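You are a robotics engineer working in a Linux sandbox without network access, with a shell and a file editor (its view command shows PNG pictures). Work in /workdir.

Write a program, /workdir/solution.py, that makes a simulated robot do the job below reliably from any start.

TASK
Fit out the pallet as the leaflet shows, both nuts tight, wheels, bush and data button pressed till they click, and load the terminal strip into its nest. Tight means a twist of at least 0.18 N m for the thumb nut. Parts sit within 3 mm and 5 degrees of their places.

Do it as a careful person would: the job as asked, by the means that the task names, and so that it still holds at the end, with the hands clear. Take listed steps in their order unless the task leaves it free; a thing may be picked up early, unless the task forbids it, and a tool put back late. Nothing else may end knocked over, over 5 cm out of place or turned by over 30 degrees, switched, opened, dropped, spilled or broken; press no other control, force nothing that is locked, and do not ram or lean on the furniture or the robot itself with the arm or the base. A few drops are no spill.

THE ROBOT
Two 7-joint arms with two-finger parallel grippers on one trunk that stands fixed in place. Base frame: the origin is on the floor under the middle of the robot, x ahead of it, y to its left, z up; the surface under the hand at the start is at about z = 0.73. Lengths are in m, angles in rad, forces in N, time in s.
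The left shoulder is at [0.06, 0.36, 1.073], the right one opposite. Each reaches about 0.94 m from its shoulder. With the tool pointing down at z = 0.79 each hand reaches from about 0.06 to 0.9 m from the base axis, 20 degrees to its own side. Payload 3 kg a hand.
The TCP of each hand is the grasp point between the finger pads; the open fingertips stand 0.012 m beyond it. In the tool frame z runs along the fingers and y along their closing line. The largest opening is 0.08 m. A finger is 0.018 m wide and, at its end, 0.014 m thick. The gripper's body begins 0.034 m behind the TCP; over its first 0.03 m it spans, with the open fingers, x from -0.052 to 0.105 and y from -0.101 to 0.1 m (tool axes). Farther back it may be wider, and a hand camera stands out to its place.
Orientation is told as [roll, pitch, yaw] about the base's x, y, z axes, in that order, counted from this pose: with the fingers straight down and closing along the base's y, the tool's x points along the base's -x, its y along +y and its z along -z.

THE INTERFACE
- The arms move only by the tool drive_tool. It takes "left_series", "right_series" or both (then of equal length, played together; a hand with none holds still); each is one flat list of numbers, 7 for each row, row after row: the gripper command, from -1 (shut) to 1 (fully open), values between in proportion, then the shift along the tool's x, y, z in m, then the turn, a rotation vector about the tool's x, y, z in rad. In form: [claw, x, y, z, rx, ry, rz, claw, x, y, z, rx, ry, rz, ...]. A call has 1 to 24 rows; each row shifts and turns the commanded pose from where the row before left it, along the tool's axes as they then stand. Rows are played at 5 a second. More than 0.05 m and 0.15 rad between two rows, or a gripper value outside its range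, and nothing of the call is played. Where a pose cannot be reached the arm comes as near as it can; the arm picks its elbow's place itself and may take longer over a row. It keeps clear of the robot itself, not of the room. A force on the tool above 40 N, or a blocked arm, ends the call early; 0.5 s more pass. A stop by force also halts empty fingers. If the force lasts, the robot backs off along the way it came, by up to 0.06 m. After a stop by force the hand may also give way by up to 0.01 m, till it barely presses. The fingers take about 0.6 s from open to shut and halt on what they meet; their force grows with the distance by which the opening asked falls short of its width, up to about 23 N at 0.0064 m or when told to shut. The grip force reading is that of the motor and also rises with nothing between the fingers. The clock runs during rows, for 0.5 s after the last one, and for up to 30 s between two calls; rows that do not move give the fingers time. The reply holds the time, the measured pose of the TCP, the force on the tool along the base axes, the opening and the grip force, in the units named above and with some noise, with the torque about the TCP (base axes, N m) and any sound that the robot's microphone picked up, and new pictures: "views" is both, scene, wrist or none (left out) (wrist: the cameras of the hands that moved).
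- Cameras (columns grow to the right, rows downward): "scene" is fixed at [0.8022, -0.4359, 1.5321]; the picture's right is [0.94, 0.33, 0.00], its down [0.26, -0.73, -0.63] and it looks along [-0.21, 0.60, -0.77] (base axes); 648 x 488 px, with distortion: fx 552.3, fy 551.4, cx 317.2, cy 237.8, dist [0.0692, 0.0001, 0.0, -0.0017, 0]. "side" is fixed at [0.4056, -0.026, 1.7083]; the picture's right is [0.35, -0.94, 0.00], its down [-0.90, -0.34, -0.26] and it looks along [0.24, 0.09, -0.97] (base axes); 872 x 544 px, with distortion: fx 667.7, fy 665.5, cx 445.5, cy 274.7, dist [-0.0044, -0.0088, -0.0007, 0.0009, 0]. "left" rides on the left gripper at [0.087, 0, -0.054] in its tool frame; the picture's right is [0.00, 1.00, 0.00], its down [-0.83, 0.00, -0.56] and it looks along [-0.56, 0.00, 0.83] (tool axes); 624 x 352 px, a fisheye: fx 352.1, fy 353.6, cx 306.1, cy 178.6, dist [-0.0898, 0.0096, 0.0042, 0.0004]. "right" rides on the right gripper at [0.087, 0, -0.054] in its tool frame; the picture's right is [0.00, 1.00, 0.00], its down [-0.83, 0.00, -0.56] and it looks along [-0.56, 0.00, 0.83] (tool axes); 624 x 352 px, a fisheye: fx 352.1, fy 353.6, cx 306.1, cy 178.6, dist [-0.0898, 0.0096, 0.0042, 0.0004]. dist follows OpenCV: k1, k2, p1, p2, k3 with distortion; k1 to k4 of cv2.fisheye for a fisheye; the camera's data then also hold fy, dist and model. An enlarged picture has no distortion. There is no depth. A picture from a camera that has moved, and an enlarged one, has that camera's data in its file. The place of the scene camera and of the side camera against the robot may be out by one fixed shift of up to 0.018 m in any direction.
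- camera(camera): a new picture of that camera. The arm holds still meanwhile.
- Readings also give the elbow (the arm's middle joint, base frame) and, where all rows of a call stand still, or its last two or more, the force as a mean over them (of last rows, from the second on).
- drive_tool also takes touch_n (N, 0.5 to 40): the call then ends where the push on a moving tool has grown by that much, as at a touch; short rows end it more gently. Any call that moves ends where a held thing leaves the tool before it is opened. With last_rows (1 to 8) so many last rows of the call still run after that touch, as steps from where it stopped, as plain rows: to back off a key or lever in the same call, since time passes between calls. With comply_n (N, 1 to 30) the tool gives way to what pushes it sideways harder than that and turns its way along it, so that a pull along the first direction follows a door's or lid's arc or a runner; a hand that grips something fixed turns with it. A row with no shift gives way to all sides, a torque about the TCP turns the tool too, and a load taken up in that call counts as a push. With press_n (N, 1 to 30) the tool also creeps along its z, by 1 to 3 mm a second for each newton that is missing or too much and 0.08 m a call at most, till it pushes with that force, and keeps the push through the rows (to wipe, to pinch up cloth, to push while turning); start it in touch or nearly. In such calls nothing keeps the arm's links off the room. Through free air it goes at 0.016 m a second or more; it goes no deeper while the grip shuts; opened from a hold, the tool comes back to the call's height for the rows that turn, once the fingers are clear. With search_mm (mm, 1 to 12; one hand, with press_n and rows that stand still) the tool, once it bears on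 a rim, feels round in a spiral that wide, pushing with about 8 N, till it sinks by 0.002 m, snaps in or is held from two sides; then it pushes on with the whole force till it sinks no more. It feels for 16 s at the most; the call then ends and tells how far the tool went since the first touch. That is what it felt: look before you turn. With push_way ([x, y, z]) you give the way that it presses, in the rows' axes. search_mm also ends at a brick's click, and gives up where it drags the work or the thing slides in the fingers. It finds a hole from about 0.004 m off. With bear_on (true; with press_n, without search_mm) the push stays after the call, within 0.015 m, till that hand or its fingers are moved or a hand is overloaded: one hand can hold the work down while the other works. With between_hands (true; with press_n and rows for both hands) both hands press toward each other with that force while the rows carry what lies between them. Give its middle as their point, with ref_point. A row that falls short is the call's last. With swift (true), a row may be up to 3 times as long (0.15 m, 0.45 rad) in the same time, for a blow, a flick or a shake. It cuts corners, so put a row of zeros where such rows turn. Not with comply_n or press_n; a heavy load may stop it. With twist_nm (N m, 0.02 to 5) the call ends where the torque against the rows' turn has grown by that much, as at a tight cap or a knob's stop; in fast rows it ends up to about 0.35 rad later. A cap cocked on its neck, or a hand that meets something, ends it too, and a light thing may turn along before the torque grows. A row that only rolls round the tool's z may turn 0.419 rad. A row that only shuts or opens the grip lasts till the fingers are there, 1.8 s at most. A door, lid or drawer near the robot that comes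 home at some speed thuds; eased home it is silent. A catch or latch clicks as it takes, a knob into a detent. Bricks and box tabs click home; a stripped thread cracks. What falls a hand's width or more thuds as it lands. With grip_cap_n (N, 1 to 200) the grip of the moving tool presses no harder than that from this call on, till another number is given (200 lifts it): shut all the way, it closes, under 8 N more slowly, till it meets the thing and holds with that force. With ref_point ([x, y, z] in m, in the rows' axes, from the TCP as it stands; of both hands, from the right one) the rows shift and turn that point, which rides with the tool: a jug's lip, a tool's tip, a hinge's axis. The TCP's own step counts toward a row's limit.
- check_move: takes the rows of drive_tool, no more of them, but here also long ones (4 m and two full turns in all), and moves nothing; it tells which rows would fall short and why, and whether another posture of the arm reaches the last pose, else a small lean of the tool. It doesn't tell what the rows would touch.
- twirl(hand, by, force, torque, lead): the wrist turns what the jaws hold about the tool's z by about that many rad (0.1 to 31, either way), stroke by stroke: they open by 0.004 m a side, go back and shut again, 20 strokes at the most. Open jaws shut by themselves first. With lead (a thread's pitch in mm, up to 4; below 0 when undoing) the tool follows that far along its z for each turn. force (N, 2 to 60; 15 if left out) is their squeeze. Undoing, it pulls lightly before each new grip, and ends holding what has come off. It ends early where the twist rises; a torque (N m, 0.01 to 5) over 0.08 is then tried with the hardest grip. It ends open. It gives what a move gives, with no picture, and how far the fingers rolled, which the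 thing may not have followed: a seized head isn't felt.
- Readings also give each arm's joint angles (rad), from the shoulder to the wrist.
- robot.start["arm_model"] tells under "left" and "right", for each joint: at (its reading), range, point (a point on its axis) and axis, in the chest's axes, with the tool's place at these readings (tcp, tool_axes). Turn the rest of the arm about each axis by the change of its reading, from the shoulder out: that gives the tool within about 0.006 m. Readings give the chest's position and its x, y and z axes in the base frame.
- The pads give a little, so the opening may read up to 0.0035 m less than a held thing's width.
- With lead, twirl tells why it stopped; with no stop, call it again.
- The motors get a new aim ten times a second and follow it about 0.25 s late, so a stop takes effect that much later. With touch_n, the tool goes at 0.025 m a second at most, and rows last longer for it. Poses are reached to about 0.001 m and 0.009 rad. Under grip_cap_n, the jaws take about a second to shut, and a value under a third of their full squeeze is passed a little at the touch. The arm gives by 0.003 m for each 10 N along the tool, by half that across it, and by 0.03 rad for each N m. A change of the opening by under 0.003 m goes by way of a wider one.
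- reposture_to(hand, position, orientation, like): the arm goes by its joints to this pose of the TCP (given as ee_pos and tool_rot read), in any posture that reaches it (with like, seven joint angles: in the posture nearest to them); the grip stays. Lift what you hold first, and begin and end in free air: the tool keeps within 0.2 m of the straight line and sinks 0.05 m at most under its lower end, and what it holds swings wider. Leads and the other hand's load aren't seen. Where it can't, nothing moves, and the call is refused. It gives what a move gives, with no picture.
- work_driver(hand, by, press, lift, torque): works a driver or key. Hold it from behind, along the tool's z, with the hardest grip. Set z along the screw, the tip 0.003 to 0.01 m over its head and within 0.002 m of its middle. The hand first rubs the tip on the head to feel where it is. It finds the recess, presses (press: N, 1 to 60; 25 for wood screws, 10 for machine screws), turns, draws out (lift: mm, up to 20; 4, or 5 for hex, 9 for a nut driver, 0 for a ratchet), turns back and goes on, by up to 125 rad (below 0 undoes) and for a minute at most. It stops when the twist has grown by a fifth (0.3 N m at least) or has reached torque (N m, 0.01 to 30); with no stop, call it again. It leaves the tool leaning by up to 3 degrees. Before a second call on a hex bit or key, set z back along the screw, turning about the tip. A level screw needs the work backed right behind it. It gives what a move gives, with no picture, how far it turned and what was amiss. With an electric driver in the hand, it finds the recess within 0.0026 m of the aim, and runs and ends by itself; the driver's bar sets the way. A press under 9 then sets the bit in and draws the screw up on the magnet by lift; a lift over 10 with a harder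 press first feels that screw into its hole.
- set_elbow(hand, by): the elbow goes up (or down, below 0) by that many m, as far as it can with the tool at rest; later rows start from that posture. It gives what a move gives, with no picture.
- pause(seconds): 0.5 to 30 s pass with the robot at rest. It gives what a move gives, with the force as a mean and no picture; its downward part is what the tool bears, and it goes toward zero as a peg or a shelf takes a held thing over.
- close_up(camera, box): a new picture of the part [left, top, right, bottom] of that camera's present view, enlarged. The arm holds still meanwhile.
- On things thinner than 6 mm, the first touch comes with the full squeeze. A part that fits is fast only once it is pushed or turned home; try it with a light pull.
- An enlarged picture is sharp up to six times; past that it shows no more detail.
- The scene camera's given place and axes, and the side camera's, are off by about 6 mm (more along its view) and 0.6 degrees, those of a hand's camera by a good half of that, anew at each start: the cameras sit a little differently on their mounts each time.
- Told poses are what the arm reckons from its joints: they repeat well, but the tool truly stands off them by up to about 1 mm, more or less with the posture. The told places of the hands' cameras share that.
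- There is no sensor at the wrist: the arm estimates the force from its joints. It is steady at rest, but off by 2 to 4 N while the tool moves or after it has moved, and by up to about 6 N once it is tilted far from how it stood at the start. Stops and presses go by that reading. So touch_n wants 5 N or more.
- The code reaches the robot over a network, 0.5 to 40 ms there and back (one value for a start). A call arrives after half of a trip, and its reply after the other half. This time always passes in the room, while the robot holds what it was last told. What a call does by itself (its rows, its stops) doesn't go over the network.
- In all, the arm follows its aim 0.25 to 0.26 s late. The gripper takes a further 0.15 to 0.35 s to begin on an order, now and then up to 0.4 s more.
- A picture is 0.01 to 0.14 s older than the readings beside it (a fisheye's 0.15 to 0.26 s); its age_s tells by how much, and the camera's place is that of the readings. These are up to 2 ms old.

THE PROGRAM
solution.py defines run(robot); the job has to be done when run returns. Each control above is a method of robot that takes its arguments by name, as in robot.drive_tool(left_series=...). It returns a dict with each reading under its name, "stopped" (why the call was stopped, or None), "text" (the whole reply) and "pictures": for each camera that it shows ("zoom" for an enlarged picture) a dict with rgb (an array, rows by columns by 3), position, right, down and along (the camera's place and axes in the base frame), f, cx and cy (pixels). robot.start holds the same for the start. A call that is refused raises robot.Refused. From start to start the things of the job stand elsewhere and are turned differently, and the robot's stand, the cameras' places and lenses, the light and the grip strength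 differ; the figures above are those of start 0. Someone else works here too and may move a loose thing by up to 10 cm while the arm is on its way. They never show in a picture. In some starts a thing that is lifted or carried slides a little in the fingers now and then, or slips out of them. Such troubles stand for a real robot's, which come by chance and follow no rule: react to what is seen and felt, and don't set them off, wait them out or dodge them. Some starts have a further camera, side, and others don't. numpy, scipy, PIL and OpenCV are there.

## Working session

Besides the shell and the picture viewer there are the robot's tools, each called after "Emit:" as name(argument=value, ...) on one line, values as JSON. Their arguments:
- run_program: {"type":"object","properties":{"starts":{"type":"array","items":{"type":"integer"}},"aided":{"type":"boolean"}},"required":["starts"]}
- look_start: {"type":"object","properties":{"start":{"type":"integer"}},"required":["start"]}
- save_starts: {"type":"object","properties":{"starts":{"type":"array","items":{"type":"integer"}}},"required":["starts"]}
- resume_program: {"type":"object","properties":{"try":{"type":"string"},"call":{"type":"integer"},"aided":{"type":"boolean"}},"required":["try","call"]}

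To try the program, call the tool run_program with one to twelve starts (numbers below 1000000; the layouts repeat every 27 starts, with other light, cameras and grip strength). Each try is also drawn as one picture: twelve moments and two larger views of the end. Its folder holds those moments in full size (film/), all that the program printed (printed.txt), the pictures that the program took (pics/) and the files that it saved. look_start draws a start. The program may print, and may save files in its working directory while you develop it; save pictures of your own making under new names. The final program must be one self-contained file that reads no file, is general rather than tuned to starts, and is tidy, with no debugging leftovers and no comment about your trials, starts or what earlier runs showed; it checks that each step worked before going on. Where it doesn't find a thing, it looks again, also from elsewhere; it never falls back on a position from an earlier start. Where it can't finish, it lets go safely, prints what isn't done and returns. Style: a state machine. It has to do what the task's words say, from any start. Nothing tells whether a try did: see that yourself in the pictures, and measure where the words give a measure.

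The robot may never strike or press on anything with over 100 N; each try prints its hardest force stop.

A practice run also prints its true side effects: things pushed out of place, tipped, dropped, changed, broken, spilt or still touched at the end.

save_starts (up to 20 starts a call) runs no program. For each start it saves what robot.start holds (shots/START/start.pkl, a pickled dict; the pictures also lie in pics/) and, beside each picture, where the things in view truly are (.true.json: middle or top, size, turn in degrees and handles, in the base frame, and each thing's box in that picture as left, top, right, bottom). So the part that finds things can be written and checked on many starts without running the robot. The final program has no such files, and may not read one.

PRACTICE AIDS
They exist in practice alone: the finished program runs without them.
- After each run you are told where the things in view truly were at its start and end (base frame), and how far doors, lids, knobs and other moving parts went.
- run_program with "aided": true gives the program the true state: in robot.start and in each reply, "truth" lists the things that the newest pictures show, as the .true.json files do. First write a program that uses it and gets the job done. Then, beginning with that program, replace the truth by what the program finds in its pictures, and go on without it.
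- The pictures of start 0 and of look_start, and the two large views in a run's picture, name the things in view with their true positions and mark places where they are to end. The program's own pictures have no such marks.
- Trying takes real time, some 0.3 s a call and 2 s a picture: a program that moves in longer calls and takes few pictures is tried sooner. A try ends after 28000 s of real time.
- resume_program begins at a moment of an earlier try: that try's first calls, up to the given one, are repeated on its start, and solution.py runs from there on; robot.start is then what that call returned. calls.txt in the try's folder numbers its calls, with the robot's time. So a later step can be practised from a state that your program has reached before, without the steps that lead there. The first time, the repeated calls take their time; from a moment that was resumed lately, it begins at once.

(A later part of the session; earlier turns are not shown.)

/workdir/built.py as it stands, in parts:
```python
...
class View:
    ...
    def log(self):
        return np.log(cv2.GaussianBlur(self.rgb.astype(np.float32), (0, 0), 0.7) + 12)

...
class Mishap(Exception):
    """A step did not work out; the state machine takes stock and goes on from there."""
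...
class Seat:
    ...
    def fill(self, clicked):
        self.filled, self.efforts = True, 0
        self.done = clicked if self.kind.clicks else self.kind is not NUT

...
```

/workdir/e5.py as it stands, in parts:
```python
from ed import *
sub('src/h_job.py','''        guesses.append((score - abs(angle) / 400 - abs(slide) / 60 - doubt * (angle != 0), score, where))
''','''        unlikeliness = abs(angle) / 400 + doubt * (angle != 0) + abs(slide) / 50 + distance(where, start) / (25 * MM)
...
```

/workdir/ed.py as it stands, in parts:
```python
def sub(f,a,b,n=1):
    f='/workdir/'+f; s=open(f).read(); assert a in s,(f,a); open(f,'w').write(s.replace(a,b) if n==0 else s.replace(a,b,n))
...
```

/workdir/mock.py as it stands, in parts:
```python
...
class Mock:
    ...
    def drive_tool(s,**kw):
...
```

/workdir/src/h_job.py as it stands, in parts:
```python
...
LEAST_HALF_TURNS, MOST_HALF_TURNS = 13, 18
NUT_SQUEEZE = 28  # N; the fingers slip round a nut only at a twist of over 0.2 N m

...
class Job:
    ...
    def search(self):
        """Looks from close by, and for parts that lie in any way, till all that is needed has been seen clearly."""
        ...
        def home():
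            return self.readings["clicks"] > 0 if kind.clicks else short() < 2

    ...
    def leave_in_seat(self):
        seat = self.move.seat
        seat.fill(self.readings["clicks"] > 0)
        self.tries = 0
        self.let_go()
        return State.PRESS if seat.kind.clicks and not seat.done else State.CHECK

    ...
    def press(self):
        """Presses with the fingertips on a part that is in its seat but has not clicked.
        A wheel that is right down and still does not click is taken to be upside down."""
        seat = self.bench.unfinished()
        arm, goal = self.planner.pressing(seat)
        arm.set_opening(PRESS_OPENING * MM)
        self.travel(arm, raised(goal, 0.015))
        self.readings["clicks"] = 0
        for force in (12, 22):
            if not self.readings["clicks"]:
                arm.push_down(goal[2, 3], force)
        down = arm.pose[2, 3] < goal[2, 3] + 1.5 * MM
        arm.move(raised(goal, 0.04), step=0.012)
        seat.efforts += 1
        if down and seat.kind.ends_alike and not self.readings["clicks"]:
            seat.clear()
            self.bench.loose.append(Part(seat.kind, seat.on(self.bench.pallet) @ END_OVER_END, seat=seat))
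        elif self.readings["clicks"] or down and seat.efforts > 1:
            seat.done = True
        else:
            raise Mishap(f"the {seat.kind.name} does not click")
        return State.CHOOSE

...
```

```bash
cd /workdir && sed -n 380,425p src_024/h_job.py; for d in runs/024_start* runs/025_start7; do echo "$d full $(grep -o 'gf [0-9.]*' $d/log.txt | head -1): $(grep 'twist_nm' $d/log.txt | grep -o 'Tz [-0-9.]*' | cut -c4- | sort -g | tail -4 | tr '\n' ' ')"; done; sed -n '/def tighten/,/def /p' runs/025_start7/solution.py | head -30; head -c 2500 runs/025_start7/printed.txt
```

```text
        seat.done = seat.kind is not NUT
        return State.CHOOSE

    def tighten(self):
        bench = self.bench
        seat = next(seat for seat in bench.seats if seat.filled and not seat.done)
        point = apply(bench.pallet, [*np.array(seat.at) * MM, NUT_GRIP_HEIGHT])
        arm = min(self.arms, key=lambda arm: np.linalg.norm(arm.shoulder - point))
        rotation = tool_rotation(arm.bearing(point) + arm.side * np.mean(arm.roll_range) + math.pi / 2)
        arm.set_opening(NUT_OPENING)
        self.travel(arm, raised(pose(point, rotation), 0.035))
        measure_pallet(arm, bench, point)
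        start = pose(apply(bench.pallet, [*np.array(seat.at) * MM, NUT_GRIP_HEIGHT]), rotation)
        arm.move(raised(start, 0.02), settle=2)
        if arm.feel_to(start, 9):
            raise Mishap("a finger met something beside the thumb nut")
        if not any(self.stroke(arm, start, RUNNING_STROKE, 0.25) for _ in range(18)):
            raise Mishap("the thumb nut does not come to a stop")
        if not any(self.stroke(arm, start, PROVING_STROKE, twist) for twist in PROVING_TWISTS):
            raise Mishap("the thumb nut does not come tight")
        arm.move(raised(start, 0.015), raised(start, 0.04), step=0.012, settle=3)
        seat.height = NUT.seated - NUT_RUN
        if not sits_right(measure_seated(measure_pallet(arm, bench, point), bench, seat), bench, seat):
            raise Mishap("the thumb nut is not down on the nest")
        seat.done = True
        return State.CHOOSE

    @staticmethod
    def stroke(arm, start, steps, twist):
        """Grips the nut, turns it, lets go and turns back. Returns whether it stood up to that twist."""
        arm.set_opening(0)
        stood = arm.play(arm.still(1) + arm.own_rows(steps), twist_nm=twist)
        gripped = is_held(arm, NUT.width)
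        arm.set_opening(NUT_OPENING)
        arm.play(arm.still(1) + arm.rows_back(start))
        if not gripped:
            raise Mishap("the thumb nut is not in the fingers")
        return stood

    def inspect(self):
        """Looks the pallet over from several sides; a seat that is empty from all of them is opened again."""
        bench = self.bench
        doubtful = [seat for seat in bench.seats if seat.filled]
        for arm, turn_by in itertools.product(self.arms, (0, -1, 1)):
            view = measure_pallet(arm, bench, self.look_at_pallet(arm, turn_by))
            doubtful = [seat for seat in doubtful if not sits_right(measure_seated(view, bench, seat), bench, seat)]
runs/024_start1 full gf 43.9: 0.13 0.16 0.18 0.21 
runs/024_start10 full gf 31.9: 
runs/024_start11 full gf 29.1: 
runs/024_start12 full gf 40.3: 0.11 0.12 0.17 0.18 
runs/024_start2 full gf 19.9: 0.16 0.2 0.22 0.24 
runs/024_start3 full gf 30.1: 0.07 0.09 0.1 0.14 
runs/024_start4 full gf 33.8: 0.14 0.14 0.17 0.19 
runs/024_start5 full gf 23.4: 0.25 0.26 0.3 0.36 
runs/024_start6 full gf 42.8: 0.06 0.07 0.15 0.29 
runs/024_start7 full gf 33.4: 0.11 0.14 0.15 0.22 
runs/024_start8 full gf 42.4: 0.12 0.14 0.16 0.18 
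runs/024_start9 full gf 39.4: 0.1 0.12 0.16 0.31 
runs/025_start7 full : 
    def tighten(self):
        bench = self.bench
        seat = next(seat for seat in bench.seats if seat.filled and not seat.done)
        point = apply(bench.pallet, [*np.array(seat.at) * MM, NUT_GRIP_HEIGHT])
        arm = min(self.arms, key=lambda arm: np.linalg.norm(arm.shoulder - point))
        rotation = tool_rotation(arm.bearing(point) + arm.side * np.mean(arm.roll_range) + math.pi / 2)
        arm.set_opening(NUT_OPENING)
        self.travel(arm, raised(pose(point, rotation), 0.035))
        measure_pallet(arm, bench, point)
        start = pose(apply(bench.pallet, [*np.array(seat.at) * MM, NUT_GRIP_HEIGHT]), rotation)
        arm.move(raised(start, 0.02), settle=2)
        if arm.feel_to(start, 9):
            raise Mishap("a finger met something beside the thumb nut")
        if not any(self.stroke(arm, start, RUNNING_STROKE, 0.25) for _ in range(18)):
            raise Mishap("the thumb nut does not come to a stop")
        if not any(self.stroke(arm, start, PROVING_STROKE, twist) for twist in PROVING_TWISTS):
            raise Mishap("the thumb nut does not come tight")
        arm.move(raised(start, 0.015), raised(start, 0.04), step=0.012, settle=3)
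        seat.height = NUT.seated - NUT_RUN
        if not sits_right(measure_seated(measure_pallet(arm, bench, point), bench, seat), bench, seat):
            raise Mishap("the thumb nut is not down on the nest")
        seat.done = True
        return State.CHOOSE

    @staticmethod
    def stroke(arm, start, steps, twist):
```

```bash
cd /workdir && tail -75 runs/025_start7/solution.py; ls runs/025_start7; head -c 2500 runs/025_start7/log.txt; ls -t t*.py | tail -32 | tr '\n' ' '
```

```text
            seat.filled = seat.filled and seat not in doubtful
            seat.done = seat.filled and (seat.done or seat.kind is not NUT)
            seat.height = seat.height if seat.filled else seat.kind.seated
        return State.FINISH if all(seat.done for seat in bench.seats) else State.SURVEY

    def recover(self):
        """Puts down what is still held, gets the hands clear, and takes stock."""
        self.planner.doubt += 0.5
        self.tries = 0
        if self.held is not None and is_held(self.move.arm, self.move.grip.width):
            return self.put_aside()
        self.held = None
        for arm in self.arms:
            if arm.pose[2, 3] < PLATE_TOP + 0.06:
                arm.work_fingers(max(arm.opening + 6 * MM, (arm.claw + 1) * 0.04))
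                arm.move(raised(arm.aim, 0.05), step=0.012, settle=2)
        if self.mishaps >= MOST_MISHAPS:
            return State.FINISH
        return State.INSPECT if any(seat.filled for seat in self.bench.seats) else State.FIND_KIT

    def put_aside(self):
        move, terrain = self.move, self.bench.terrain()
        for spots in self.planner.stopovers(move.part, ()):
            cost, target = self.planner.placing(move.arm, move.part.kind, move.grip, terrain, spots, move.arm.aim)
            if np.isfinite(cost):
                break
        else:
            target = move.pick @ inverse(move.grip.tool)
        move.target, move.seat = target, None
        return State.CARRY

    def finish(self):
        for arm in self.arms:
            self.park(arm)
        return State.END


def run(robot):
    Job(robot).run()

import pickle
np.set_printoptions(precision=2, suppress=True, linewidth=200)
def run(robot):
    job=Job(robot); b=job.bench
    b.board=pose((0.7,0.06,BOARD_TOP)); b.pallet=pose((0.74,0.06,PLATE_TOP)); b.leaflet=pose((0.837,0.06,TABLE_TOP))
    data=[]; out=open('log.txt','w')
    real=robot.drive_tool
    class R:
        start=robot.start; Refused=robot.Refused
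        def drive_tool(s,**k):
            r=real(**k); h='left' if 'left_series' in k else 'right'
            data.append((h,k[h+'_series'],r[h+'_joint angles'],r[h+'_elbow'],r[h+'_ee_pos'],r[h+'_tool_rot'])); return r
    for a in job.arms: a.robot=R()
    def show(t,a): print(t,a.hand,a.pose[:3,3],'elbow',np.array(a.readings[a.hand+'_elbow']),'q',np.array(a.readings[a.hand+'_joint angles']),file=out,flush=True)
    def up(a):
        t=job.readings.get('t'); r=a.note(robot.set_elbow(hand=a.hand,by=0.2)); show('  UP %.1f'%r['time_s'],a); print('   ',[x for x in r['text'].split('\n') if not x.startswith(('left_','right_','chest','time'))],file=out)
        data.append((a.hand,None,r[a.hand+'_joint angles'],r[a.hand+'_elbow'],r[a.hand+'_ee_pos'],r[a.hand+'_tool_rot']))
    for cyc in range(3):
        for a in job.arms:
            for tb in (0,-1,1):
                job.look_at_pallet(a,tb); show('pal',a)
                if cyc==2: up(a)
        for st in FIRST_STATIONS+FURTHER_STATIONS[:4]:
            eye=apply(b.board,st); a=job.arms[0 if st[1]>=0 else 1]
            job.travel(a,pose(eye-TOOL_DOWN@a.mount[:3,3],TOOL_DOWN)); show('sur',a)
            if cyc==2: up(a)
        for a in job.arms: job.park(a); show('home',a)
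        if cyc>=1:
            for a in job.arms: up(a)
    for a in job.arms:
        for yaw,lean in ((0,0),(90,0),(90,30),(90,-30),(-90,0),(-90,30),(-90,-30),(0,35),(0,-35)):
            g=pose((0.66,0.08,0.88),tool_rotation(a.side*yaw*DEG,lean*DEG))
            if not np.isfinite(pose_costs(a,g[None],b.terrain(),finger_skin(20,5))[0]): print('skip',yaw,lean,file=out); continue
            job.travel(a,g); show(f'y{yaw} l{lean}',a); up(a)
    pickle.dump((robot.start['arm_model'],data),open('data.pkl','wb'))
calls.txt
data.pkl
film
film.png
log.txt
pics
printed.txt
solution.py
pal left [0.7  0.08 0.9 ] elbow [0.3  0.28 1.28] q [ 0.25  0.64  0.2   1.59 -0.15  0.93  0.09]
pal left [0.73 0.11 0.9 ] elbow [0.33 0.31 1.25] q [ 0.09  0.74  0.36  1.46 -0.28  0.99 -0.91]
pal left [0.7  0.03 0.9 ] elbow [0.3  0.24 1.26] q [ 0.46  0.7   0.02  1.48 -0.01  0.96  1.06]
pal right [0.7  0.03 0.9 ] elbow [ 0.32 -0.23  1.23] q [ 0.42  0.83  0.19  1.26 -0.16  1.06  0.08]
pal right [0.7  0.08 0.9 ] elbow [ 0.31 -0.19  1.19] q [ 0.59  0.94  0.03  1.07 -0.02  1.14  1.06]
pal right [0.74 0.01 0.9 ] elbow [ 0.34 -0.24  1.19] q [ 0.31  0.96  0.33  1.07 -0.29  1.15 -0.93]
sur left [0.58 0.33 1.05] elbow [0.12 0.36 1.39] q [ 0.2  -0.07 -0.14  2.21 -0.01  0.99  0.07]
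sur left [0.58 0.06 1.05] elbow [0.18 0.3  1.37] q [ 0.43  0.17  0.11  1.92 -0.02  1.06  0.55]
sur right [ 0.58 -0.18  1.05] elbow [ 0.15 -0.33  1.39] q [-0.01  0.03  0.35  2.1  -0.01  1.02  0.34]
sur right [ 0.59 -0.3   0.96] elbow [ 0.17 -0.35  1.38] q [-0.12  0.11  0.23  2.26 -0.03  0.78  0.13]
sur right [ 0.59 -0.06  0.96] elbow [ 0.23 -0.3   1.35] q [ 0.18  0.33  0.36  1.97 -0.14  0.87  0.61]
sur left [0.59 0.18 0.96] elbow [0.19 0.31 1.37] q [ 0.35  0.17 -0.02  2.17  0.    0.8   0.33]
sur left [0.59 0.42 0.96] elbow [0.17 0.37 1.38] q [ 0.09  0.1  -0.2   2.26  0.03  0.78 -0.14]
home left [0.42 0.4  1.03] elbow [-0.03  0.38  1.39] q [ 0.08 -0.54 -0.19  2.71 -0.12  0.97 -0.02]
home right [ 0.42 -0.4   1.03] elbow [-0.03 -0.34  1.39] q [-0.16 -0.53  0.05  2.71  0.03  0.97 -0.13]
pal left [0.7  0.08 0.9 ] elbow [0.29 0.26 1.28] q [ 0.38  0.63  0.04  1.6  -0.03  0.91  0.01]
pal left [0.73 0.11 0.9 ] elbow [0.32 0.29 1.26] q [ 0.2   0.72  0.21  1.47 -0.17  0.98 -0.96]
pal left [0.7  0.03 0.9 ] elbow [0.29 0.23 1.26] q [ 0.56  0.71 -0.11  1.47  0.1   0.96  1.  ]
pal right [0.7  0.03 0.9 ] elbow [ 0.32 -0.24  1.22] q [ 0.34  0.85  0.31  1.26 -0.27  1.07  0.13]
pal right [0.7  0.08 0.9 ] elbow [ 0.32 -0.2   1.19] q [ 0.53  0.94  0.13  1.07 -0.12  1.14  1.1 ]
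pal right [0.74 0.01 0.9 ] elbow [ 0.35 -0.25  1.19] q [ 0.23  0.99  0.46  1.05 -0.41  1.18 -0.89]
sur left [0.58 0.33 1.05] elbow [0.12 0.36 1.39] q [ 0.39 -0.07 -0.33  2.21 -0.02  0.99  0.08]
sur left [0.58 0.06 1.05] elbow [0.17 0.29 1.37] q [ 0.6   0.17 -0.07  1.92  0.02  1.05  0.52]
sur right [ 0.58 -0.18  1.05] elbow [ 0.15 -0.33  1.39] q [-0.21  0.03  0.55  2.11 -0.02  1.01  0.35]
sur right [ 0.59 -0.3   0.96] elbow [ 0.17 -0.36  1.38] q [-0.31  0.11  0.43  2.26 -0.07  0.78  0.16]
sur right [ 0.59 -0.06  0.96] elbow [ 0.23 -0.32  1.34t29.py t28.py t27.py t26.py t25.py t24.py t22.py t23.py t21.py t20.py t19.py t18.py t17.py t16.py t15.py t14.py tri.py t13.py t10b.py t12.py t11.py t10.py t9.py t8.py t7.py t6.py t5.py t4.py t3.py t2.py t1.py tab.py 
```

```bash
cd /workdir && grep -n "TIGHTEN" -A6 runs/039_start440/log.txt | cut -c1-150 | head -9; awk 'NR>=176 && NR<=235' runs/039_start440/calls.txt | tr '\n' ';' | sed 's/drive_tool/d/g'
```

```text
125:[162 p46] 229s cpu 30 TIGHTEN
126-    [165] ELBOW right [ 36.3 -28.3 116.6] -> [ 35.8 -27.  117.1] dq 0.004 dp [-0.1  0.1  0.1] t 234.1 
127-    [166] ELBOW right [ 35.8 -27.  117.1] -> [ 35.3 -25.7 117.5] dq 0.006 dp [-0.3  0.5 -0.1] t 235.0 
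128-    [167] ELBOW right [ 35.3 -25.7 117.5] -> [ 34.9 -24.8 117.6] dq 0.044 dp [0.1 0.1 0.4] t 235.9 
129-    [168] ELBOW right [ 34.9 -24.8 117.6] -> [ 34.2 -23.2 117.7] dq 0.025 dp [ 0.1 -0.1 -0. ] t 236.8 
130-    [169] ELBOW right [ 34.2 -23.2 117.7] -> [ 33.7 -22.  117.6] dq 0.036 dp [-0.1  0.   0.6] t 238.5 
131-  p47 measure_pallet: [758.8  11.3 757.7] tilt 0.0 yaw 0.3 0.82
--
159:[238 p53] 369s cpu 33 TIGHTEN
176 254.1 s d;177 257.4 s d;178 260.3 s d;179 263.2 s d;180 266.0 s d;181 269.4 s d;182 272.3 s d;183 275.2 s d;184 277.9 s d;185 280.9 s d;186 284.0 s d;187 286.9 s d;188 289.6 s d;189 293.2 s d;190 296.3 s d;191 299.2 s d;192 302.3 s d;193 305.2 s d;194 307.9 s d;195 310.9 s d;196 313.8 s d;197 316.5 s d;198 320.2 s d;199 320.9 s d;200 321.6 s d;201 322.4 s d;202 323.2 s d;203 323.9 s d;204 324.6 s d;205 325.3 s d;206 326.1 s d;207 326.8 s d;208 327.5 s d;209 328.2 s d;210 328.9 s d;211 329.6 s d;212 333.4 s d;213 335.5 s d;214 335.5 s close_up;215 337.7 s d;216 339.6 s d;217 341.6 s d;218 343.5 s d;219 346.1 s d;220 346.1 s close_up;221 348.2 s d;222 348.2 s close_up;223 349.9 s d;224 351.7 s d;225 352.8 s d;226 354.3 s d;227 355.4 s reposture_to;228 356.3 s reposture_to;229 357.2 s reposture_to;230 359.2 s d;231 361.7 s d;232 361.7 s close_up;233 362.2 s close_up;234 363.4 s d;235 365.0 s d;
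```

```bash
cd /workdir && cat > solution.py <<'EOF'
import math, numpy as np
def run(robot):
    def d(rows, **k): return robot.drive_tool(right_series=[float(x) for r in rows for x in r], **k)
    OPEN = 0.031/0.04-1; Z=[0]*6; base=0
    for cap in (None, 22, 28, 200, None):
        d([[OPEN]+Z]); d([[OPEN,0,0,0,0,0,-math.pi/8]]*4+[[OPEN]+Z])
        claw = OPEN if cap is None else -1
        d([[claw]+Z], grip_cap_n=cap or 200); out=[]; heard=[]
        for i in range(36):
            r = d([[claw,0,0,0,0,0,math.radians(2.5)]]+[[claw]+Z]*3)
            out.append((r['right_opening']*1e3, r['right_ft_torque'][2], r['right_finger_force']))
            heard += [l for l in r['text'].split('\n') if 'heard' in l]
        a=np.array(out)
        print('cap',cap,'gf %.1f'%a[:,2].mean(),'mean %.3f sd %.3f'%(a[:,1].mean(),a[:,1].std()),heard)
        print('  T by phase',a[:,1].reshape(3,12).mean(0).round(2).tolist()); print('  op',a[:,0].reshape(3,12).mean(0).round(1).tolist())
    d([[OPEN]+Z]); d([[OPEN,0,0,-0.015,0,0,0]]*5)
    r=robot.camera(camera='right')
EOF
```

```text
(no output)
```

Emit:
resume_program(try="039_start440", call=211)

```text
start 440: the program ran to its end; ended at 592 s after 198 calls; force stops 0; side effects: none; picture: runs/040_start440/film.png
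truly, at the start (base frame, m): steel dowel middle [0.68, 0.145, 0.758], turned -90.0 degrees; steel dowel middle [0.745, 0.145, 0.758], turned -90.0 degrees; nest block middle [0.836, 0.336, 0.746], turned -75.0 degrees; sensor flag middle [0.75, -0.13, 0.757], turned -90.0 degrees; terminal strip middle [0.699, -0.31, 0.746], turned 142.0 degrees; corner wheel middle [0.639, 0.118, 0.746], turned 10.0 degrees; corner wheel middle [0.628, 0.186, 0.746], turned 93.0 degrees; corner wheel middle [0.611, 0.246, 0.741], turned 78.0 degrees; corner wheel middle [0.851, 0.207, 0.746], turned 126.0 degrees; thumb nut middle [0.778, -0.16, 0.747], turned -90.0 degrees; thumb nut middle [0.809, -0.309, 0.742], turned -51.0 degrees; index bush middle [0.609, -0.022, 0.74], turned 160.0 degrees; data button middle [0.682, 0.003, 0.75], turned 44.0 degrees; pallet kit board middle [0.75, 0.01, 0.741], turned -90.0 degrees; pallet plate middle [0.79, 0.01, 0.763], turned -90.0 degrees; blue hose plug middle [0.732, -0.424, 0.747], turned -112.0 degrees
truly, at the end (base frame, m): steel dowel middle [0.778, 0.04, 0.766], turned -90.0 degrees; steel dowel middle [0.778, -0.019, 0.766], turned -101.0 degrees; nest block middle [0.76, 0.011, 0.766], turned -90.0 degrees; sensor flag middle [0.75, -0.13, 0.757], turned -90.0 degrees; terminal strip middle [0.698, -0.311, 0.746], turned 143.0 degrees; corner wheel middle [0.639, 0.118, 0.746], turned 10.0 degrees; corner wheel middle [0.628, 0.186, 0.746], turned 93.0 degrees; corner wheel middle [0.61, 0.246, 0.741], turned 78.0 degrees; corner wheel middle [0.851, 0.207, 0.746], turned 126.0 degrees; thumb nut middle [0.758, -0.052, 0.781], turned -135.0 degrees; thumb nut middle [0.812, -0.309, 0.741], turned -67.0 degrees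; index bush middle [0.609, -0.022, 0.74], turned 160.0 degrees; data button middle [0.644, 0.037, 0.75], turned 44.0 degrees; pallet plate middle [0.759, 0.01, 0.763], turned -91.0 degrees; pallet kit board middle [0.75, 0.01, 0.741], turned -90.0 degrees; pallet leaflet middle [0.987, 0.002, 0.863], turned -90.0 degrees
cap None gf 0.1 mean -0.064 sd 0.062 []
  T by phase [-0.04, -0.04, -0.13, -0.08, -0.05, -0.03, -0.06, -0.02, -0.06, -0.08, -0.08, -0.09]
  op [30.7, 30.7, 30.7, 30.7, 30.7, 30.7, 30.7, 30.7, 30.7, 30.7, 30.7, 30.7]
cap 22 gf 20.9 mean 0.044 sd 0.099 []
  T by phase [0.14, 0.11, 0.08, 0.13, 0.1, 0.09, -0.02, -0.0, -0.09, -0.02, -0.09, 0.11]
  op [24.8, 25.2, 25.2, 25.2, 25.2, 25.2, 25.2, 25.2, 25.2, 24.9, 24.8, 24.8]
cap 28 gf 24.4 mean 0.044 sd 0.114 []
  T by phase [0.19, 0.13, 0.19, 0.06, 0.13, 0.07, -0.04, 0.08, 0.01, -0.13, -0.1, -0.07]
  op [24.8, 24.8, 24.8, 25.2, 25.2, 25.2, 25.2, 25.2, 25.2, 25.1, 24.8, 24.8]
cap 200 gf 41.0 mean 0.144 sd 0.127 []
  T by phase [0.02, 0.11, 0.12, 0.13, 0.21, 0.32, 0.13, 0.22, 0.11, 0.08, 0.15, 0.13]
  op [24.5, 24.4, 24.4, 24.4, 24.5, 24.7, 24.9, 25.1, 25.2, 25.2, 25.1, 24.9]
cap None gf 0.1 mean -0.010 sd 0.062 []
  T by phase [-0.01, -0.01, 0.03, 0.0, -0.04, -0.05, 0.02, -0.08, -0.04, 0.02, 0.01, 0.04]
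  op [31.1, 31.1, 31.1, 31.1, 31.1, 31.1, 31.1, 31.1, 31.1, 31.1, 31.1, 31.1]
```

```bash
cd /workdir && grep -n "TIGHTEN" -A12 runs/037_start407/log.txt | grep -v ELBOW | cut -c1-150 | head -8; awk 'NR>=135 && NR<=190' runs/037_start407/calls.txt | tr '\n' ';' | sed 's/drive_tool/d/g'; python - <<'EOF'
import glob,re
P=[]
for d in sorted(glob.glob('/workdir/runs/03[24-9]_start*')):
    T=open(d+'/log.txt').read(); full=re.findall(r'gf ([\d.]+)',T)
    g=[float(m[3]) for m in re.finditer(r'fingers_slip: (\w+) (.*) gf ([\d.]+)',T)]
    if g: P.append((float(full[0]),g))
print(' '.join(f"{a:.0f}:{'/'.join('%.0f'%x for x in g)}" for a,g in sorted(P)))
EOF
```

```text
95:[120 p41] 168s cpu 28 TIGHTEN
96-  p42 measure_pallet: [739.5 110.4 756.9] tilt 0.0 yaw -0.2 0.86
97-    [126] l {'touch_n': 9} [739.5 172.1 789.8] F[0.5 0.1 1. ] Tz 0.12 op 31.4 
98-  p42 fingers_slip: True 24.8/0.01 24.8/0.25 25.2/0.14 25.2/0.10 25.2/0.19 25.2/0.14 24.8/0.05 24.8/0.20 25.2/0.12 25.2/0.30 25.2/0.18 25.2/0.03 24
99-  p43 measure_pallet: [739.1 110.6 756.9] tilt 0.0 yaw -0.1 0.88
100-  p43 measure_seated: thumb nut 0.90 [ 0.3  0.  -0.6] [ 0.5 -1.3  0. ]
101-[167 p43] 264s cpu 28 CHOOSE
102-  thumb nut [614.1 114.7 749.9] tilt 0.0 yaw 0.0 left -> (0, -62) cost 0.5 w 26.0 play 5 lean 0/0
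135 202.9 s d;136 205.8 s d;137 208.7 s d;138 212.3 s d;139 215.2 s d;140 218.1 s d;141 220.8 s d;142 223.9 s d;143 226.8 s d;144 229.7 s d;145 232.5 s d;146 235.4 s d;147 238.4 s d;148 241.3 s d;149 244.1 s d;150 246.8 s d;151 249.4 s d;152 250.2 s d;153 250.9 s d;154 251.6 s d;155 252.4 s d;156 253.1 s d;157 253.8 s d;158 254.5 s d;159 255.3 s d;160 256.0 s d;161 256.7 s d;162 257.5 s d;163 258.2 s d;164 258.9 s d;165 261.9 s d;166 264.0 s d;167 264.0 s close_up;168 266.1 s d;169 266.1 s close_up;170 267.9 s d;171 269.6 s d;172 270.8 s d;173 272.3 s d;174 274.5 s d;175 274.5 s close_up;176 275.1 s close_up;177 276.3 s d;178 277.6 s d;179 291.8 s d;180 292.9 s d;181 295.0 s d;182 295.0 s close_up;183 296.7 s d;184 296.7 s close_up;185 297.9 s d;186 299.6 s d;187 302.6 s d;188 305.5 s d;189 308.4 s d;190 311.4 s d;20:20/20 21:21/21 21:22/21 22:22/22 22:22/22 22:23/23 23:23/23 23:24/23 23:23/23 25:25/25 25:25/25 26:26/26 26:26/26 26:26/26 26:26/26 27:27/27 27:27/27 28:28/28 28:28/28 29:29/29 30:30/30 30:30/30 31:31/31 31:31/31 31:31/31 31:31/31 31:32/31 31:31/31 31:31/31 32:31/31 32:26/24 32:25/26 32:25/27 33:26/26 33:26/28 33:26/27 35:27/28 35:25/25 36:26/26 36:26/26 36:24/25 36:24/25 36:26/26 37:27/27 37:26/27 38:24/22 38:23/22 38:23/23 39:24/22 39:22/21 39:23/22 39:23/22 39:24/25 40:24/24 41:24/26 41:24/25 41:24/25 42:26/24 42:24/26 42:25/26 43:25/26 43:25/25 43:26/26 43:27/24 43:24/27 43:24/28 44:25/25 44:26/26 44:28/27 44:25/26 44:25/26
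```

```bash
cd /workdir && cat > solution.py <<'EOF'
import math, numpy as np
def run(robot):
    def d(rows, **k): return robot.drive_tool(left_series=[float(x) for r in rows for x in r], **k)
    OPEN = 0.031/0.04-1; Z=[0]*6
    for n in range(4):
        d([[OPEN]+Z]); b=d([[OPEN,0,0,0,0,0,-math.pi/8]]*5+[[OPEN]+Z])
        r=d([[-1]+Z]+[[-1,0,0,0,0,0,math.pi/8]]*5, grip_cap_n=200)
        print(b['left_ft_torque'], r['left_ft_torque'], r['left_finger_force'], [l for l in r['text'].split('\n') if 'heard' in l], r['stopped'])
    for cap in (None, 22, 32, None):
        d([[OPEN]+Z]); d([[OPEN,0,0,0,0,0,-math.pi/8]]*8+[[OPEN]+Z])
        claw = OPEN if cap is None else -1
        d([[claw]+Z], grip_cap_n=cap or 200); out=[]
        for i in range(72):
            r = d([[claw,0,0,0,0,0,math.radians(2.5)]])
            out.append((r['left_opening']*1e3, r['left_ft_torque'][2], r['left_finger_force']))
        a=np.array(out)
        print('cap',cap,'gf %.1f'%a[:,2].mean(),'mean %.3f sd %.3f'%(a[:,1].mean(),a[:,1].std()))
        print('  T by phase',a[:,1].reshape(-1,12).mean(0).round(2).tolist()); print('  op',a[:,0].reshape(-1,12).mean(0).round(1).tolist())
    d([[OPEN]+Z]); d([[OPEN,0,0,-0.015,0,0,0]]*5)
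    r=robot.camera(camera='left')
EOF
```

```text
(no output)
```

Emit:
resume_program(try="037_start407", call=164)

```text
start 407: the program ran to its end; ended at 511 s after 315 calls; force stops 0; side effects: none; picture: runs/041_start407/film.png
truly, at the start (base frame, m): steel dowel middle [0.63, 0.245, 0.758], turned -90.0 degrees; steel dowel middle [0.695, 0.245, 0.758], turned -90.0 degrees; nest block middle [0.78, 0.315, 0.748], turned -90.0 degrees; sensor flag middle [0.7, -0.03, 0.757], turned -90.0 degrees; terminal strip middle [0.79, -0.159, 0.748], turned 130.0 degrees; corner wheel middle [0.602, 0.176, 0.746], turned -2.0 degrees; corner wheel middle [0.632, 0.04, 0.746], turned 122.0 degrees; corner wheel middle [0.858, 0.358, 0.736], turned 80.0 degrees; corner wheel middle [0.716, 0.381, 0.746], turned 60.0 degrees; thumb nut middle [0.616, 0.113, 0.747], turned 8.0 degrees; thumb nut middle [0.624, -0.157, 0.747], turned 41.0 degrees; index bush middle [0.703, -0.255, 0.739], turned -7.0 degrees; data button middle [0.575, 0.067, 0.75], turned 98.0 degrees; blue hose plug middle [0.682, -0.324, 0.747], turned -112.0 degrees; red hose plug middle [0.727, -0.324, 0.747], turned -112.0 degrees; pallet kit board middle [0.7, 0.11, 0.741], turned -90.0 degrees
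truly, at the end (base frame, m): steel dowel middle [0.758, 0.081, 0.766], turned -90.0 degrees; steel dowel middle [0.758, 0.141, 0.766], turned -91.0 degrees; nest block middle [0.74, 0.11, 0.766], turned -91.0 degrees; sensor flag middle [0.7, -0.03, 0.757], turned -90.0 degrees; terminal strip middle [0.79, -0.159, 0.748], turned 130.0 degrees; corner wheel middle [0.602, 0.176, 0.746], turned -3.0 degrees; corner wheel middle [0.632, 0.04, 0.746], turned 122.0 degrees; corner wheel middle [0.858, 0.358, 0.736], turned 80.0 degrees; corner wheel middle [0.716, 0.381, 0.746], turned 60.0 degrees; thumb nut middle [0.616, 0.113, 0.747], turned 8.0 degrees; thumb nut middle [0.74, 0.173, 0.781], turned -5.0 degrees; index bush middle [0.703, -0.255, 0.739], turned -7.0 degrees; data button middle [0.575, 0.067, 0.75], turned 98.0 degrees; pallet plate middle [0.74, 0.111, 0.763], turned -90.0 degrees; pallet kit board middle [0.7, 0.11, 0.741], turned -90.0 degrees; pallet leaflet middle [0.934, 0.11, 0.863], turned -90.0 degrees
[-0.1, -0.09, 0.03] [-0.05, -0.19, 0.25] 43.9 [] None
[-0.02, -0.01, 0.01] [-0.04, -0.23, 0.34] 44.0 [] None
[-0.04, -0.01, 0.02] [-0.11, -0.44, 0.19] 44.3 [] None
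[-0.09, 0.04, 0.0] [-0.04, 0.03, 0.3] 43.7 [] None
cap None gf 0.1 mean 0.058 sd 0.091
  T by phase [0.1, 0.06, 0.04, 0.09, 0.06, 0.04, 0.06, 0.04, 0.0, 0.1, 0.03, 0.08]
  op [31.1, 31.1, 31.1, 31.1, 31.1, 31.1, 31.1, 31.1, 31.1, 31.1, 31.1, 31.1]
cap 22 gf 21.3 mean 0.134 sd 0.112
  T by phase [0.14, 0.16, 0.16, 0.11, 0.0, 0.02, 0.02, 0.2, 0.21, 0.18, 0.18, 0.23]
  op [25.2, 25.2, 25.2, 25.2, 25.2, 24.9, 24.8, 24.8, 24.8, 24.9, 25.2, 25.2]
cap 32 gf 26.5 mean 0.184 sd 0.123
  T by phase [0.29, 0.16, 0.13, 0.15, 0.1, 0.03, 0.08, 0.16, 0.24, 0.32, 0.3, 0.25]
  op [25.2, 25.2, 25.2, 25.2, 25.2, 24.9, 24.8, 24.8, 24.8, 24.8, 24.8, 25.2]
cap None gf 0.1 mean 0.045 sd 0.098
  T by phase [0.08, 0.04, 0.07, 0.05, -0.05, 0.08, 0.03, 0.03, 0.04, 0.06, 0.08, 0.03]
  op [31.1, 31.1, 31.1, 31.1, 31.1, 31.1, 31.1, 31.1, 31.1, 31.1, 31.1, 31.1]
```

```bash
cd /workdir && for r in 011 014 015 018 019; do echo "=== $r"; ls runs/${r}_start0 | tr '\n' ' '; grep -h -i "twirl\|twist\|tight" runs/${r}_start0/printed.txt runs/${r}_start0/log.txt 2>/dev/null | cut -c1-260 | head -14; done
```

```text
=== 011
calls.txt film film.png pics printed.txt solution.py [37] twirl [739.7  71.5 796.7] [  -0.29   -0.97 -176.3 ] F [-0.1  0.4  2. ] T [ 0.03 -0.04 -0.05] op 38.9 gf 0.0 stops so far: 1, the hardest at 40 N|fingers rolled: 12.497|strokes: 5
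[40] twirl [740.   70.9 796.7] [  -0.69   -0.8  -172.29] F [-1.  -0.3  1.5] T [ 0.05 -0.26  0.03] op 80.0 gf 0.0 stops so far: 1, the hardest at 40 N|fingers rolled: 12.497|strokes: 5
[43] twirl [740.2  71.  798.1] [  -1.09   -0.69 -168.68] F [-1.6  0.5  1.6] T [ 0.05 -0.34 -0.13] op 39.6 gf 0.1 stops so far: 1, the hardest at 40 N|fingers rolled: 12.497|strokes: 5
[46] twirl [740.1  70.8 798.7] [ -0.97   1.09 -95.8 ] F [-1.2  0.1  1.7] T [ 0.11 -0.26 -0.12] op 38.5 gf 0.1 stops so far: 1, the hardest at 40 N|fingers rolled: 7.575|strokes: 5|stopped: the twist at the wrist rose to the torque asked for
=== 014
calls.txt film film.png pics printed.txt solution.py [59] twirl [743.5 -50.1 804.8] [   0.23   -0.17 -121.18] F [-0.9 -1.5  0.2] T [ 0.14 -0.18  0.08] op 24.6 gf 13.4 fingers rolled: 7.348|strokes: 9|stopped: the arm has no room for the strokes
[61] twirl [743.5 -50.1 804.9] [   0.23   -0.17 -121.3 ] F [-0.5 -1.4 -0.1] T [ 0.14 -0.15  0.11] op 24.6 gf 13.3 fingers rolled: 0.035|strokes: 5|stopped: the arm has no room for the strokes
[63] twirl [743.5 -50.1 804.9] [   0.23   -0.17 -121.3 ] F [-0.5 -1.8  0.2] T [ 0.17 -0.16  0.13] op 24.6 gf 13.8 fingers rolled: 0.0|strokes: 3|stopped: the arm has no room for the strokes
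=== 015
calls.txt film film.png printed.txt solution.py === 018
calls.txt film film.png pics printed.txt solution.py === 019
calls.txt film film.png pics printed.txt solution.py [17] twirl [742.1  71.2 789.6] [  -0.11    0.   -148.28] F [-0.6  0.9  1.4] T [ 0.09 -0.11 -0.04] op 39.3 gf 0.0 fingers rolled: 1.501|strokes: 2
```

```bash
cd /workdir && grep -n "RUNNING_STROKE =\|PROVING_" src_024/h_job.py | head -4; for s in 2 5 1; do echo == $s; grep "twist_nm" runs/024_start$s/log.txt | sed 's/stopped in row \([0-9]*\).*/STOP\1/' | sed 's/\[[ 0-9.-]*\] F\[[^]]*\]//' | cut -c1-100 | head -24 | tail -14; done
```

```text
131:RUNNING_STROKE = [[0, 0, 0.1 * MM, 0, 0, math.pi / 8]] * 8
132:PROVING_STROKE = [[0, 0, 0, 0, 0, 0.08]] * 20
133:PROVING_TWISTS = (0.32, 0.29, 0.27, 0.25, 0.24, 0.23)  # the wrist may read up to 0.05 N m too much
398:        if not any(self.stroke(arm, start, PROVING_STROKE, twist) for twist in PROVING_TWISTS):
== 2
    [120] l {'twist_nm': 0.25}  Tz 0.16 op 25.0 STOP8
    [142] l {'twist_nm': 0.25}  Tz 0.04 op 25.0 
    [144] l {'twist_nm': 0.25}  Tz -0.08 op 24.8 
    [146] l {'twist_nm': 0.25}  Tz 0.22 op 24.7 
    [148] l {'twist_nm': 0.25}  Tz -0.05 op 24.7 
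    [150] l {'twist_nm': 0.25}  Tz -0.01 op 24.7 
    [152] l {'twist_nm': 0.25}  Tz 0.04 op 24.8 
    [154] l {'twist_nm': 0.25}  Tz -0.13 op 24.8 
    [156] l {'twist_nm': 0.25}  Tz 0.01 op 24.8 
    [158] l {'twist_nm': 0.25}  Tz -0.03 op 24.8 
    [160] l {'twist_nm': 0.25}  Tz 0.05 op 24.8 
    [162] l {'twist_nm': 0.25}  Tz -0.01 op 24.8 
    [164] l {'twist_nm': 0.25}  Tz -0.01 op 24.8 
    [166] l {'twist_nm': 0.25}  Tz 0.07 op 25.2 STOP9
== 5
    [172] l {'twist_nm': 0.25}  Tz 0.13 op 24.8 
    [174] l {'twist_nm': 0.25}  Tz 0.04 op 24.8 
    [176] l {'twist_nm': 0.25}  Tz 0.3 op 24.8 STOP4
    [178] l {'twist_nm': 0.32}  Tz 0.07 op 25.2 STOP5
    [204] r {'twist_nm': 0.25}  Tz 0.14 op 24.8 
    [206] r {'twist_nm': 0.25}  Tz 0.25 op 24.8 
    [208] r {'twist_nm': 0.25}  Tz 0.12 op 24.8 
    [210] r {'twist_nm': 0.25}  Tz 0.14 op 24.8 
    [212] r {'twist_nm': 0.25}  Tz 0.14 op 24.8 
    [214] r {'twist_nm': 0.25}  Tz 0.04 op 24.8 
    [216] r {'twist_nm': 0.25}  Tz 0.13 op 24.8 
    [218] r {'twist_nm': 0.25}  Tz 0.1 op 24.8 
    [220] r {'twist_nm': 0.25}  Tz 0.14 op 24.8 
    [222] r {'twist_nm': 0.25}  Tz 0.09 op 24.8 
== 1
    [143] r {'twist_nm': 0.25}  Tz -0.17 op 24.8 
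    [145] r {'twist_nm': 0.25}  Tz -0.2 op 24.5 
    [147] r {'twist_nm': 0.25}  Tz -0.09 op 24.5 
    [149] r {'twist_nm': 0.25}  Tz -0.22 op 24.5 
    [151] r {'twist_nm': 0.25}  Tz -0.09 op 24.5 
    [153] r {'twist_nm': 0.25}  Tz -0.27 op 24.5 
    [155] r {'twist_nm': 0.25}  Tz -0.23 op 24.5 
    [157] r {'twist_nm': 0.25}  Tz -0.21 op 24.5 
    [159] r {'twist_nm': 0.25}  Tz -0.15 op 24.5 
    [161] r {'twist_nm': 0.25}  Tz -0.24 op 24.5 
    [163] r {'twist_nm': 0.25}  Tz -0.21 op 24.5 
    [165] r {'twist_nm': 0.25}  Tz -0.15 op 24.5 
    [167] r {'twist_nm': 0.25}  Tz -0.04 op 24.5 STOP4
    [169] r {'twist_nm': 0.32}  Tz -0.15 op 24.5 STOP4
```

```bash
cd /workdir && grep -n "TIGHTEN" -A12 runs/038_start428/log.txt | grep -v ELBOW | cut -c1-150 | head -8; python - <<'EOF'
L=[l.split() for l in open('/workdir/runs/038_start428/calls.txt')]
t=[float(l[1]) for l in L]
for i in range(100,260):
    if all(.55<t[j]-t[j-1]<.95 for j in range(i-11,i+1)) and t[i+1]-t[i]>1.5: print('last slip call',L[i])
EOF
grep "twist_nm" runs/024_start2/log.txt | sed 's/stopped in row \([0-9]*\).*/STOP\1/' | sed 's/\[[ 0-9.-]*\] F\[[^]]*\]//' | cut -c1-100 | grep -v "0.25}.*[0-9] $"
```

```text
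133:[172 p48] 244s cpu 30 TIGHTEN
134-  p49 measure_pallet: [759.   11.3 757.9] tilt 0.1 yaw -0.4 0.84
135-    [176] l {'touch_n': 9} [759.4  73.5 790.9] F[-0.4 -0.2 -0.5] Tz 0.2 op 30.7 
136-  p49 fingers_slip: True 25.2/0.17 24.7/0.02 24.7/0.38 25.2/0.25 25.4/0.13 25.4/0.15 25.2/0.01 24.7/0.17 24.7/0.28 25.2/0.36 25.2/0.29 25.2/0.11 2
137-  p50 measure_pallet: [758.7  12.  757.5] tilt 0.0 yaw -0.1 0.73
138-  p50 measure_seated: thumb nut 0.94 [ 0.6  0.3 -0.7] [-0.2 -1.3 -0. ]
139-[217 p50] 337s cpu 31 CHOOSE
140-  thumb nut [ 651.8 -208.8  739.8] tilt 0.0 yaw 0.0 left -> (0, -62) cost 5.4 w 26.0 play 5 lean 20/20
last slip call ['214', '331.8', 's', 'drive_tool']
    [112] l {'twist_nm': 0.25}  Tz 0.11 op 25.0 STOP9
    [114] l {'twist_nm': 0.32}  Tz -0.14 op 25.0 
    [116] l {'twist_nm': 0.29}  Tz 0.06 op 25.0 
    [118] l {'twist_nm': 0.27}  Tz 0.06 op 24.8 
    [120] l {'twist_nm': 0.25}  Tz 0.16 op 25.0 STOP8
    [166] l {'twist_nm': 0.25}  Tz 0.07 op 25.2 STOP9
    [168] l {'twist_nm': 0.32}  Tz 0.04 op 24.8 
    [170] l {'twist_nm': 0.29}  Tz 0.24 op 25.4 STOP18
```

```bash
cd /workdir && cat > solution.py <<'EOF'
import math, numpy as np
def run(robot):
    def d(rows, **k): return robot.drive_tool(left_series=[float(x) for r in rows for x in r], **k)
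    OPEN = 0.031/0.04-1; Z=[0]*6
    yaw=lambda r: r['left_tool_rot'][2]
    r=d([[OPEN]+Z]); r=d([[OPEN,0,0,0,0,0,-math.pi/8]]*6+[[OPEN]+Z]); y0=yaw(r)
    def back(r):
        a=(yaw(r)-y0+math.pi)%(2*math.pi)-math.pi
        return d([[OPEN]+Z]+[[OPEN,0,0,0,0,0,a/4]]*4+[[OPEN]+Z])
    for name,claw,level in (('open',OPEN,.12),('grip',-1,.26)):
        seq=[]
        for n in range(30):
            r=d([[claw]+Z]+[[claw]+Z]*2, grip_cap_n=200)
            r=d([[claw]+Z]+[[claw,0,0,0,0,0,0.08]]*14, twist_nm=round(level,3))
            hit=bool(r['stopped']); seq.append((round(level,2),int(hit)))
            level=max(level+(0.015 if hit else -0.015),0.02)
            g=r['left_finger_force']; back(r)
        print(name,g,'mean level %.3f'%np.mean([s[0] for s in seq[8:]]),' '.join(f'{a}{"+" if b else "-"}' for a,b in seq))
    d([[OPEN]+Z]); d([[OPEN,0,0,-0.015,0,0,0]]*5)
    r=robot.camera(camera='left')
EOF
```

```text
(no output)
```

Emit:
resume_program(try="038_start428", call=214)

```text
start 428: the program ran to its end; ended at 707 s after 185 calls; force stops 0; side effects: none; picture: runs/042_start428/film.png
truly, at the start (base frame, m): steel dowel middle [0.73, 0.145, 0.758], turned -90.0 degrees; steel dowel middle [0.795, 0.145, 0.758], turned -90.0 degrees; nest block middle [0.88, 0.215, 0.748], turned -90.0 degrees; sensor flag middle [0.8, -0.13, 0.757], turned -90.0 degrees; terminal strip middle [0.709, -0.003, 0.748], turned 38.0 degrees; corner wheel middle [0.656, 0.115, 0.736], turned -45.0 degrees; corner wheel middle [0.655, 0.066, 0.736], turned -154.0 degrees; corner wheel middle [0.783, 0.327, 0.742], turned 169.0 degrees; corner wheel middle [0.648, 0.219, 0.736], turned -161.0 degrees; thumb nut middle [0.653, -0.209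, 0.738], turned -165.0 degrees; thumb nut middle [0.645, -0.126, 0.738], turned 63.0 degrees; index bush middle [0.86, -0.099, 0.75], turned -19.0 degrees; data button middle [0.648, -0.259, 0.742], turned -102.0 degrees; blue hose plug middle [0.782, -0.424, 0.747], turned -112.0 degrees; red hose plug middle [0.827, -0.424, 0.747], turned -112.0 degrees
truly, at the end (base frame, m): steel dowel middle [0.778, -0.019, 0.766], turned -91.0 degrees; steel dowel middle [0.778, 0.041, 0.766], turned -98.0 degrees; nest block middle [0.759, 0.011, 0.766], turned -91.0 degrees; sensor flag middle [0.8, -0.13, 0.757], turned -90.0 degrees; terminal strip middle [0.714, -0.158, 0.748], turned 90.0 degrees; corner wheel middle [0.656, 0.115, 0.736], turned -45.0 degrees; corner wheel middle [0.655, 0.066, 0.736], turned -154.0 degrees; corner wheel middle [0.783, 0.327, 0.742], turned 168.0 degrees; corner wheel middle [0.648, 0.219, 0.736], turned -161.0 degrees; thumb nut middle [0.653, -0.209, 0.738], turned -165.0 degrees; thumb nut middle [0.759, 0.073, 0.781], turned 24.0 degrees; index bush middle [0.86, -0.099, 0.75], turned -19.0 degrees; data button middle [0.648, -0.259, 0.742], turned -102.0 degrees; pallet plate middle [0.759, 0.011, 0.763], turned -90.0 degrees; pallet kit board middle [0.8, 0.01, 0.741], turned -90.0 degrees; pallet leaflet middle [1.034, 0.01, 0.863], turned -90.0 degrees
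open 0.0 mean level 0.092 0.12+ 0.14+ 0.15+ 0.17- 0.15- 0.14- 0.12+ 0.14- 0.12- 0.11+ 0.12- 0.11- 0.09+ 0.11- 0.09+ 0.11- 0.09- 0.08+ 0.09+ 0.11- 0.09- 0.08+ 0.09- 0.08- 0.06+ 0.08+ 0.09- 0.08- 0.06+ 0.08-
grip 21.1 mean level 0.326 0.26- 0.24+ 0.26+ 0.28+ 0.29+ 0.31+ 0.32+ 0.34+ 0.35- 0.34- 0.32- 0.31+ 0.32- 0.31- 0.29- 0.28+ 0.29+ 0.31+ 0.32+ 0.34- 0.32- 0.31+ 0.32+ 0.34+ 0.35- 0.34+ 0.35+ 0.37- 0.35- 0.34+
```

```bash
cd /workdir && python - <<'EOF'
from ed import sub
f='src/h_job.py'
sub(f,"NUT_SQUEEZE = 28  #","NUT_SQUEEZE = 32  #")
sub(f,'''        seat.fill(self.readings["clicks"] > 0)
''','''        seat.fill(self.readings["clicks"] > 0)
        print(f"The {seat.kind.name} " + ("clicked home." if self.readings["clicks"] else "is in."))
''')
sub(f,'''        elif self.readings["clicks"] or down and seat.efforts > 1:
            seat.done = True
''','''        elif self.readings["clicks"] or down and seat.efforts > 1:
            seat.done = True
            print(f"The {seat.kind.name} " + ("clicked home." if self.readings["clicks"] else "is right down, with no click."))
''')
sub(f,'''            raise Mishap("the thumb nut is not down on the nest")
        seat.done = True
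''','''            raise Mishap("the thumb nut is not down on the nest")
        seat.done = True
        print("The thumb nut is " + ("tight." if slipped else "right down."))
''')
EOF
python mk.py && (OMP_NUM_THREADS=1 timeout 550 python mock.py 0.05 3 2>&1 | tail -22); python mk.py final && wc solution.py && python - <<'EOF'
import ast,re,collections
src=open('/workdir/solution.py').read(); t=ast.parse(src)
names=collections.Counter(re.findall(r'[A-Za-z_]\w*',src))
defs=set()
for n in ast.walk(t):
    if isinstance(n,(ast.FunctionDef,ast.ClassDef)): defs.add(n.name)
    if isinstance(n,ast.Name) and isinstance(n.ctx,ast.Store): defs.add(n.id)
    if isinstance(n,ast.Attribute) and isinstance(n.ctx,ast.Store): defs.add(n.attr)
    if isinstance(n,(ast.Import,ast.ImportFrom)): defs|={a.asname or a.name for a in n.names}
print('used once:',sorted(d for d in defs if names[d]<2))
# unused locals and arguments
for fn in ast.walk(t):
    if isinstance(fn,ast.FunctionDef):
        st={n.id for n in ast.walk(fn) if isinstance(n,ast.Name) and isinstance(n.ctx,ast.Store)}|{a.arg for a in fn.args.args}
        ld={n.id for n in ast.walk(fn) if isinstance(n,ast.Name) and isinstance(n.ctx,ast.Load)}
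        if st-ld-{'_','self'}: print(fn.name,st-ld-{'_','self'})
print('max line',max(map(len,src.split('\n'))))
print([l for l in src.split('\n') if re.search(r'open\(|pickle|truth|debug|trial|TODO|\bstart \d|sleep',l)])
EOF
```

```text
APPROACH: the dowel is not where it was
The dowel is in.
The dowel is in.
The nest is in.
The thumb nut is in.
The thumb nut is tight.
The thumb nut is in.
The thumb nut is tight.
The wheel clicked home.
The wheel clicked home.
The wheel clicked home.
The wheel clicked home.
The data button clicked home.
The bush clicked home.
The flag is in.
CARRY: the right arm was a held thing left
CARRY: the right arm was a held thing left
The terminal strip is in.
The pallet is fitted out.
3 sim 753s calls 428 swivels 8/28 elbow gap 68 lim 0.33 q6 0.20 cpu 12s
  2519  15512 125681 solution.py
used once: ['approach', 'carry', 'choose', 'find_kit', 'finish', 'give_up', 'grasp', 'insert', 'inspect', 'on_level', 'press', 'pull_pallet', 'recover', 'set_down', 'survey', 'tighten']
carry {'bench'}
max line 136
[]
```

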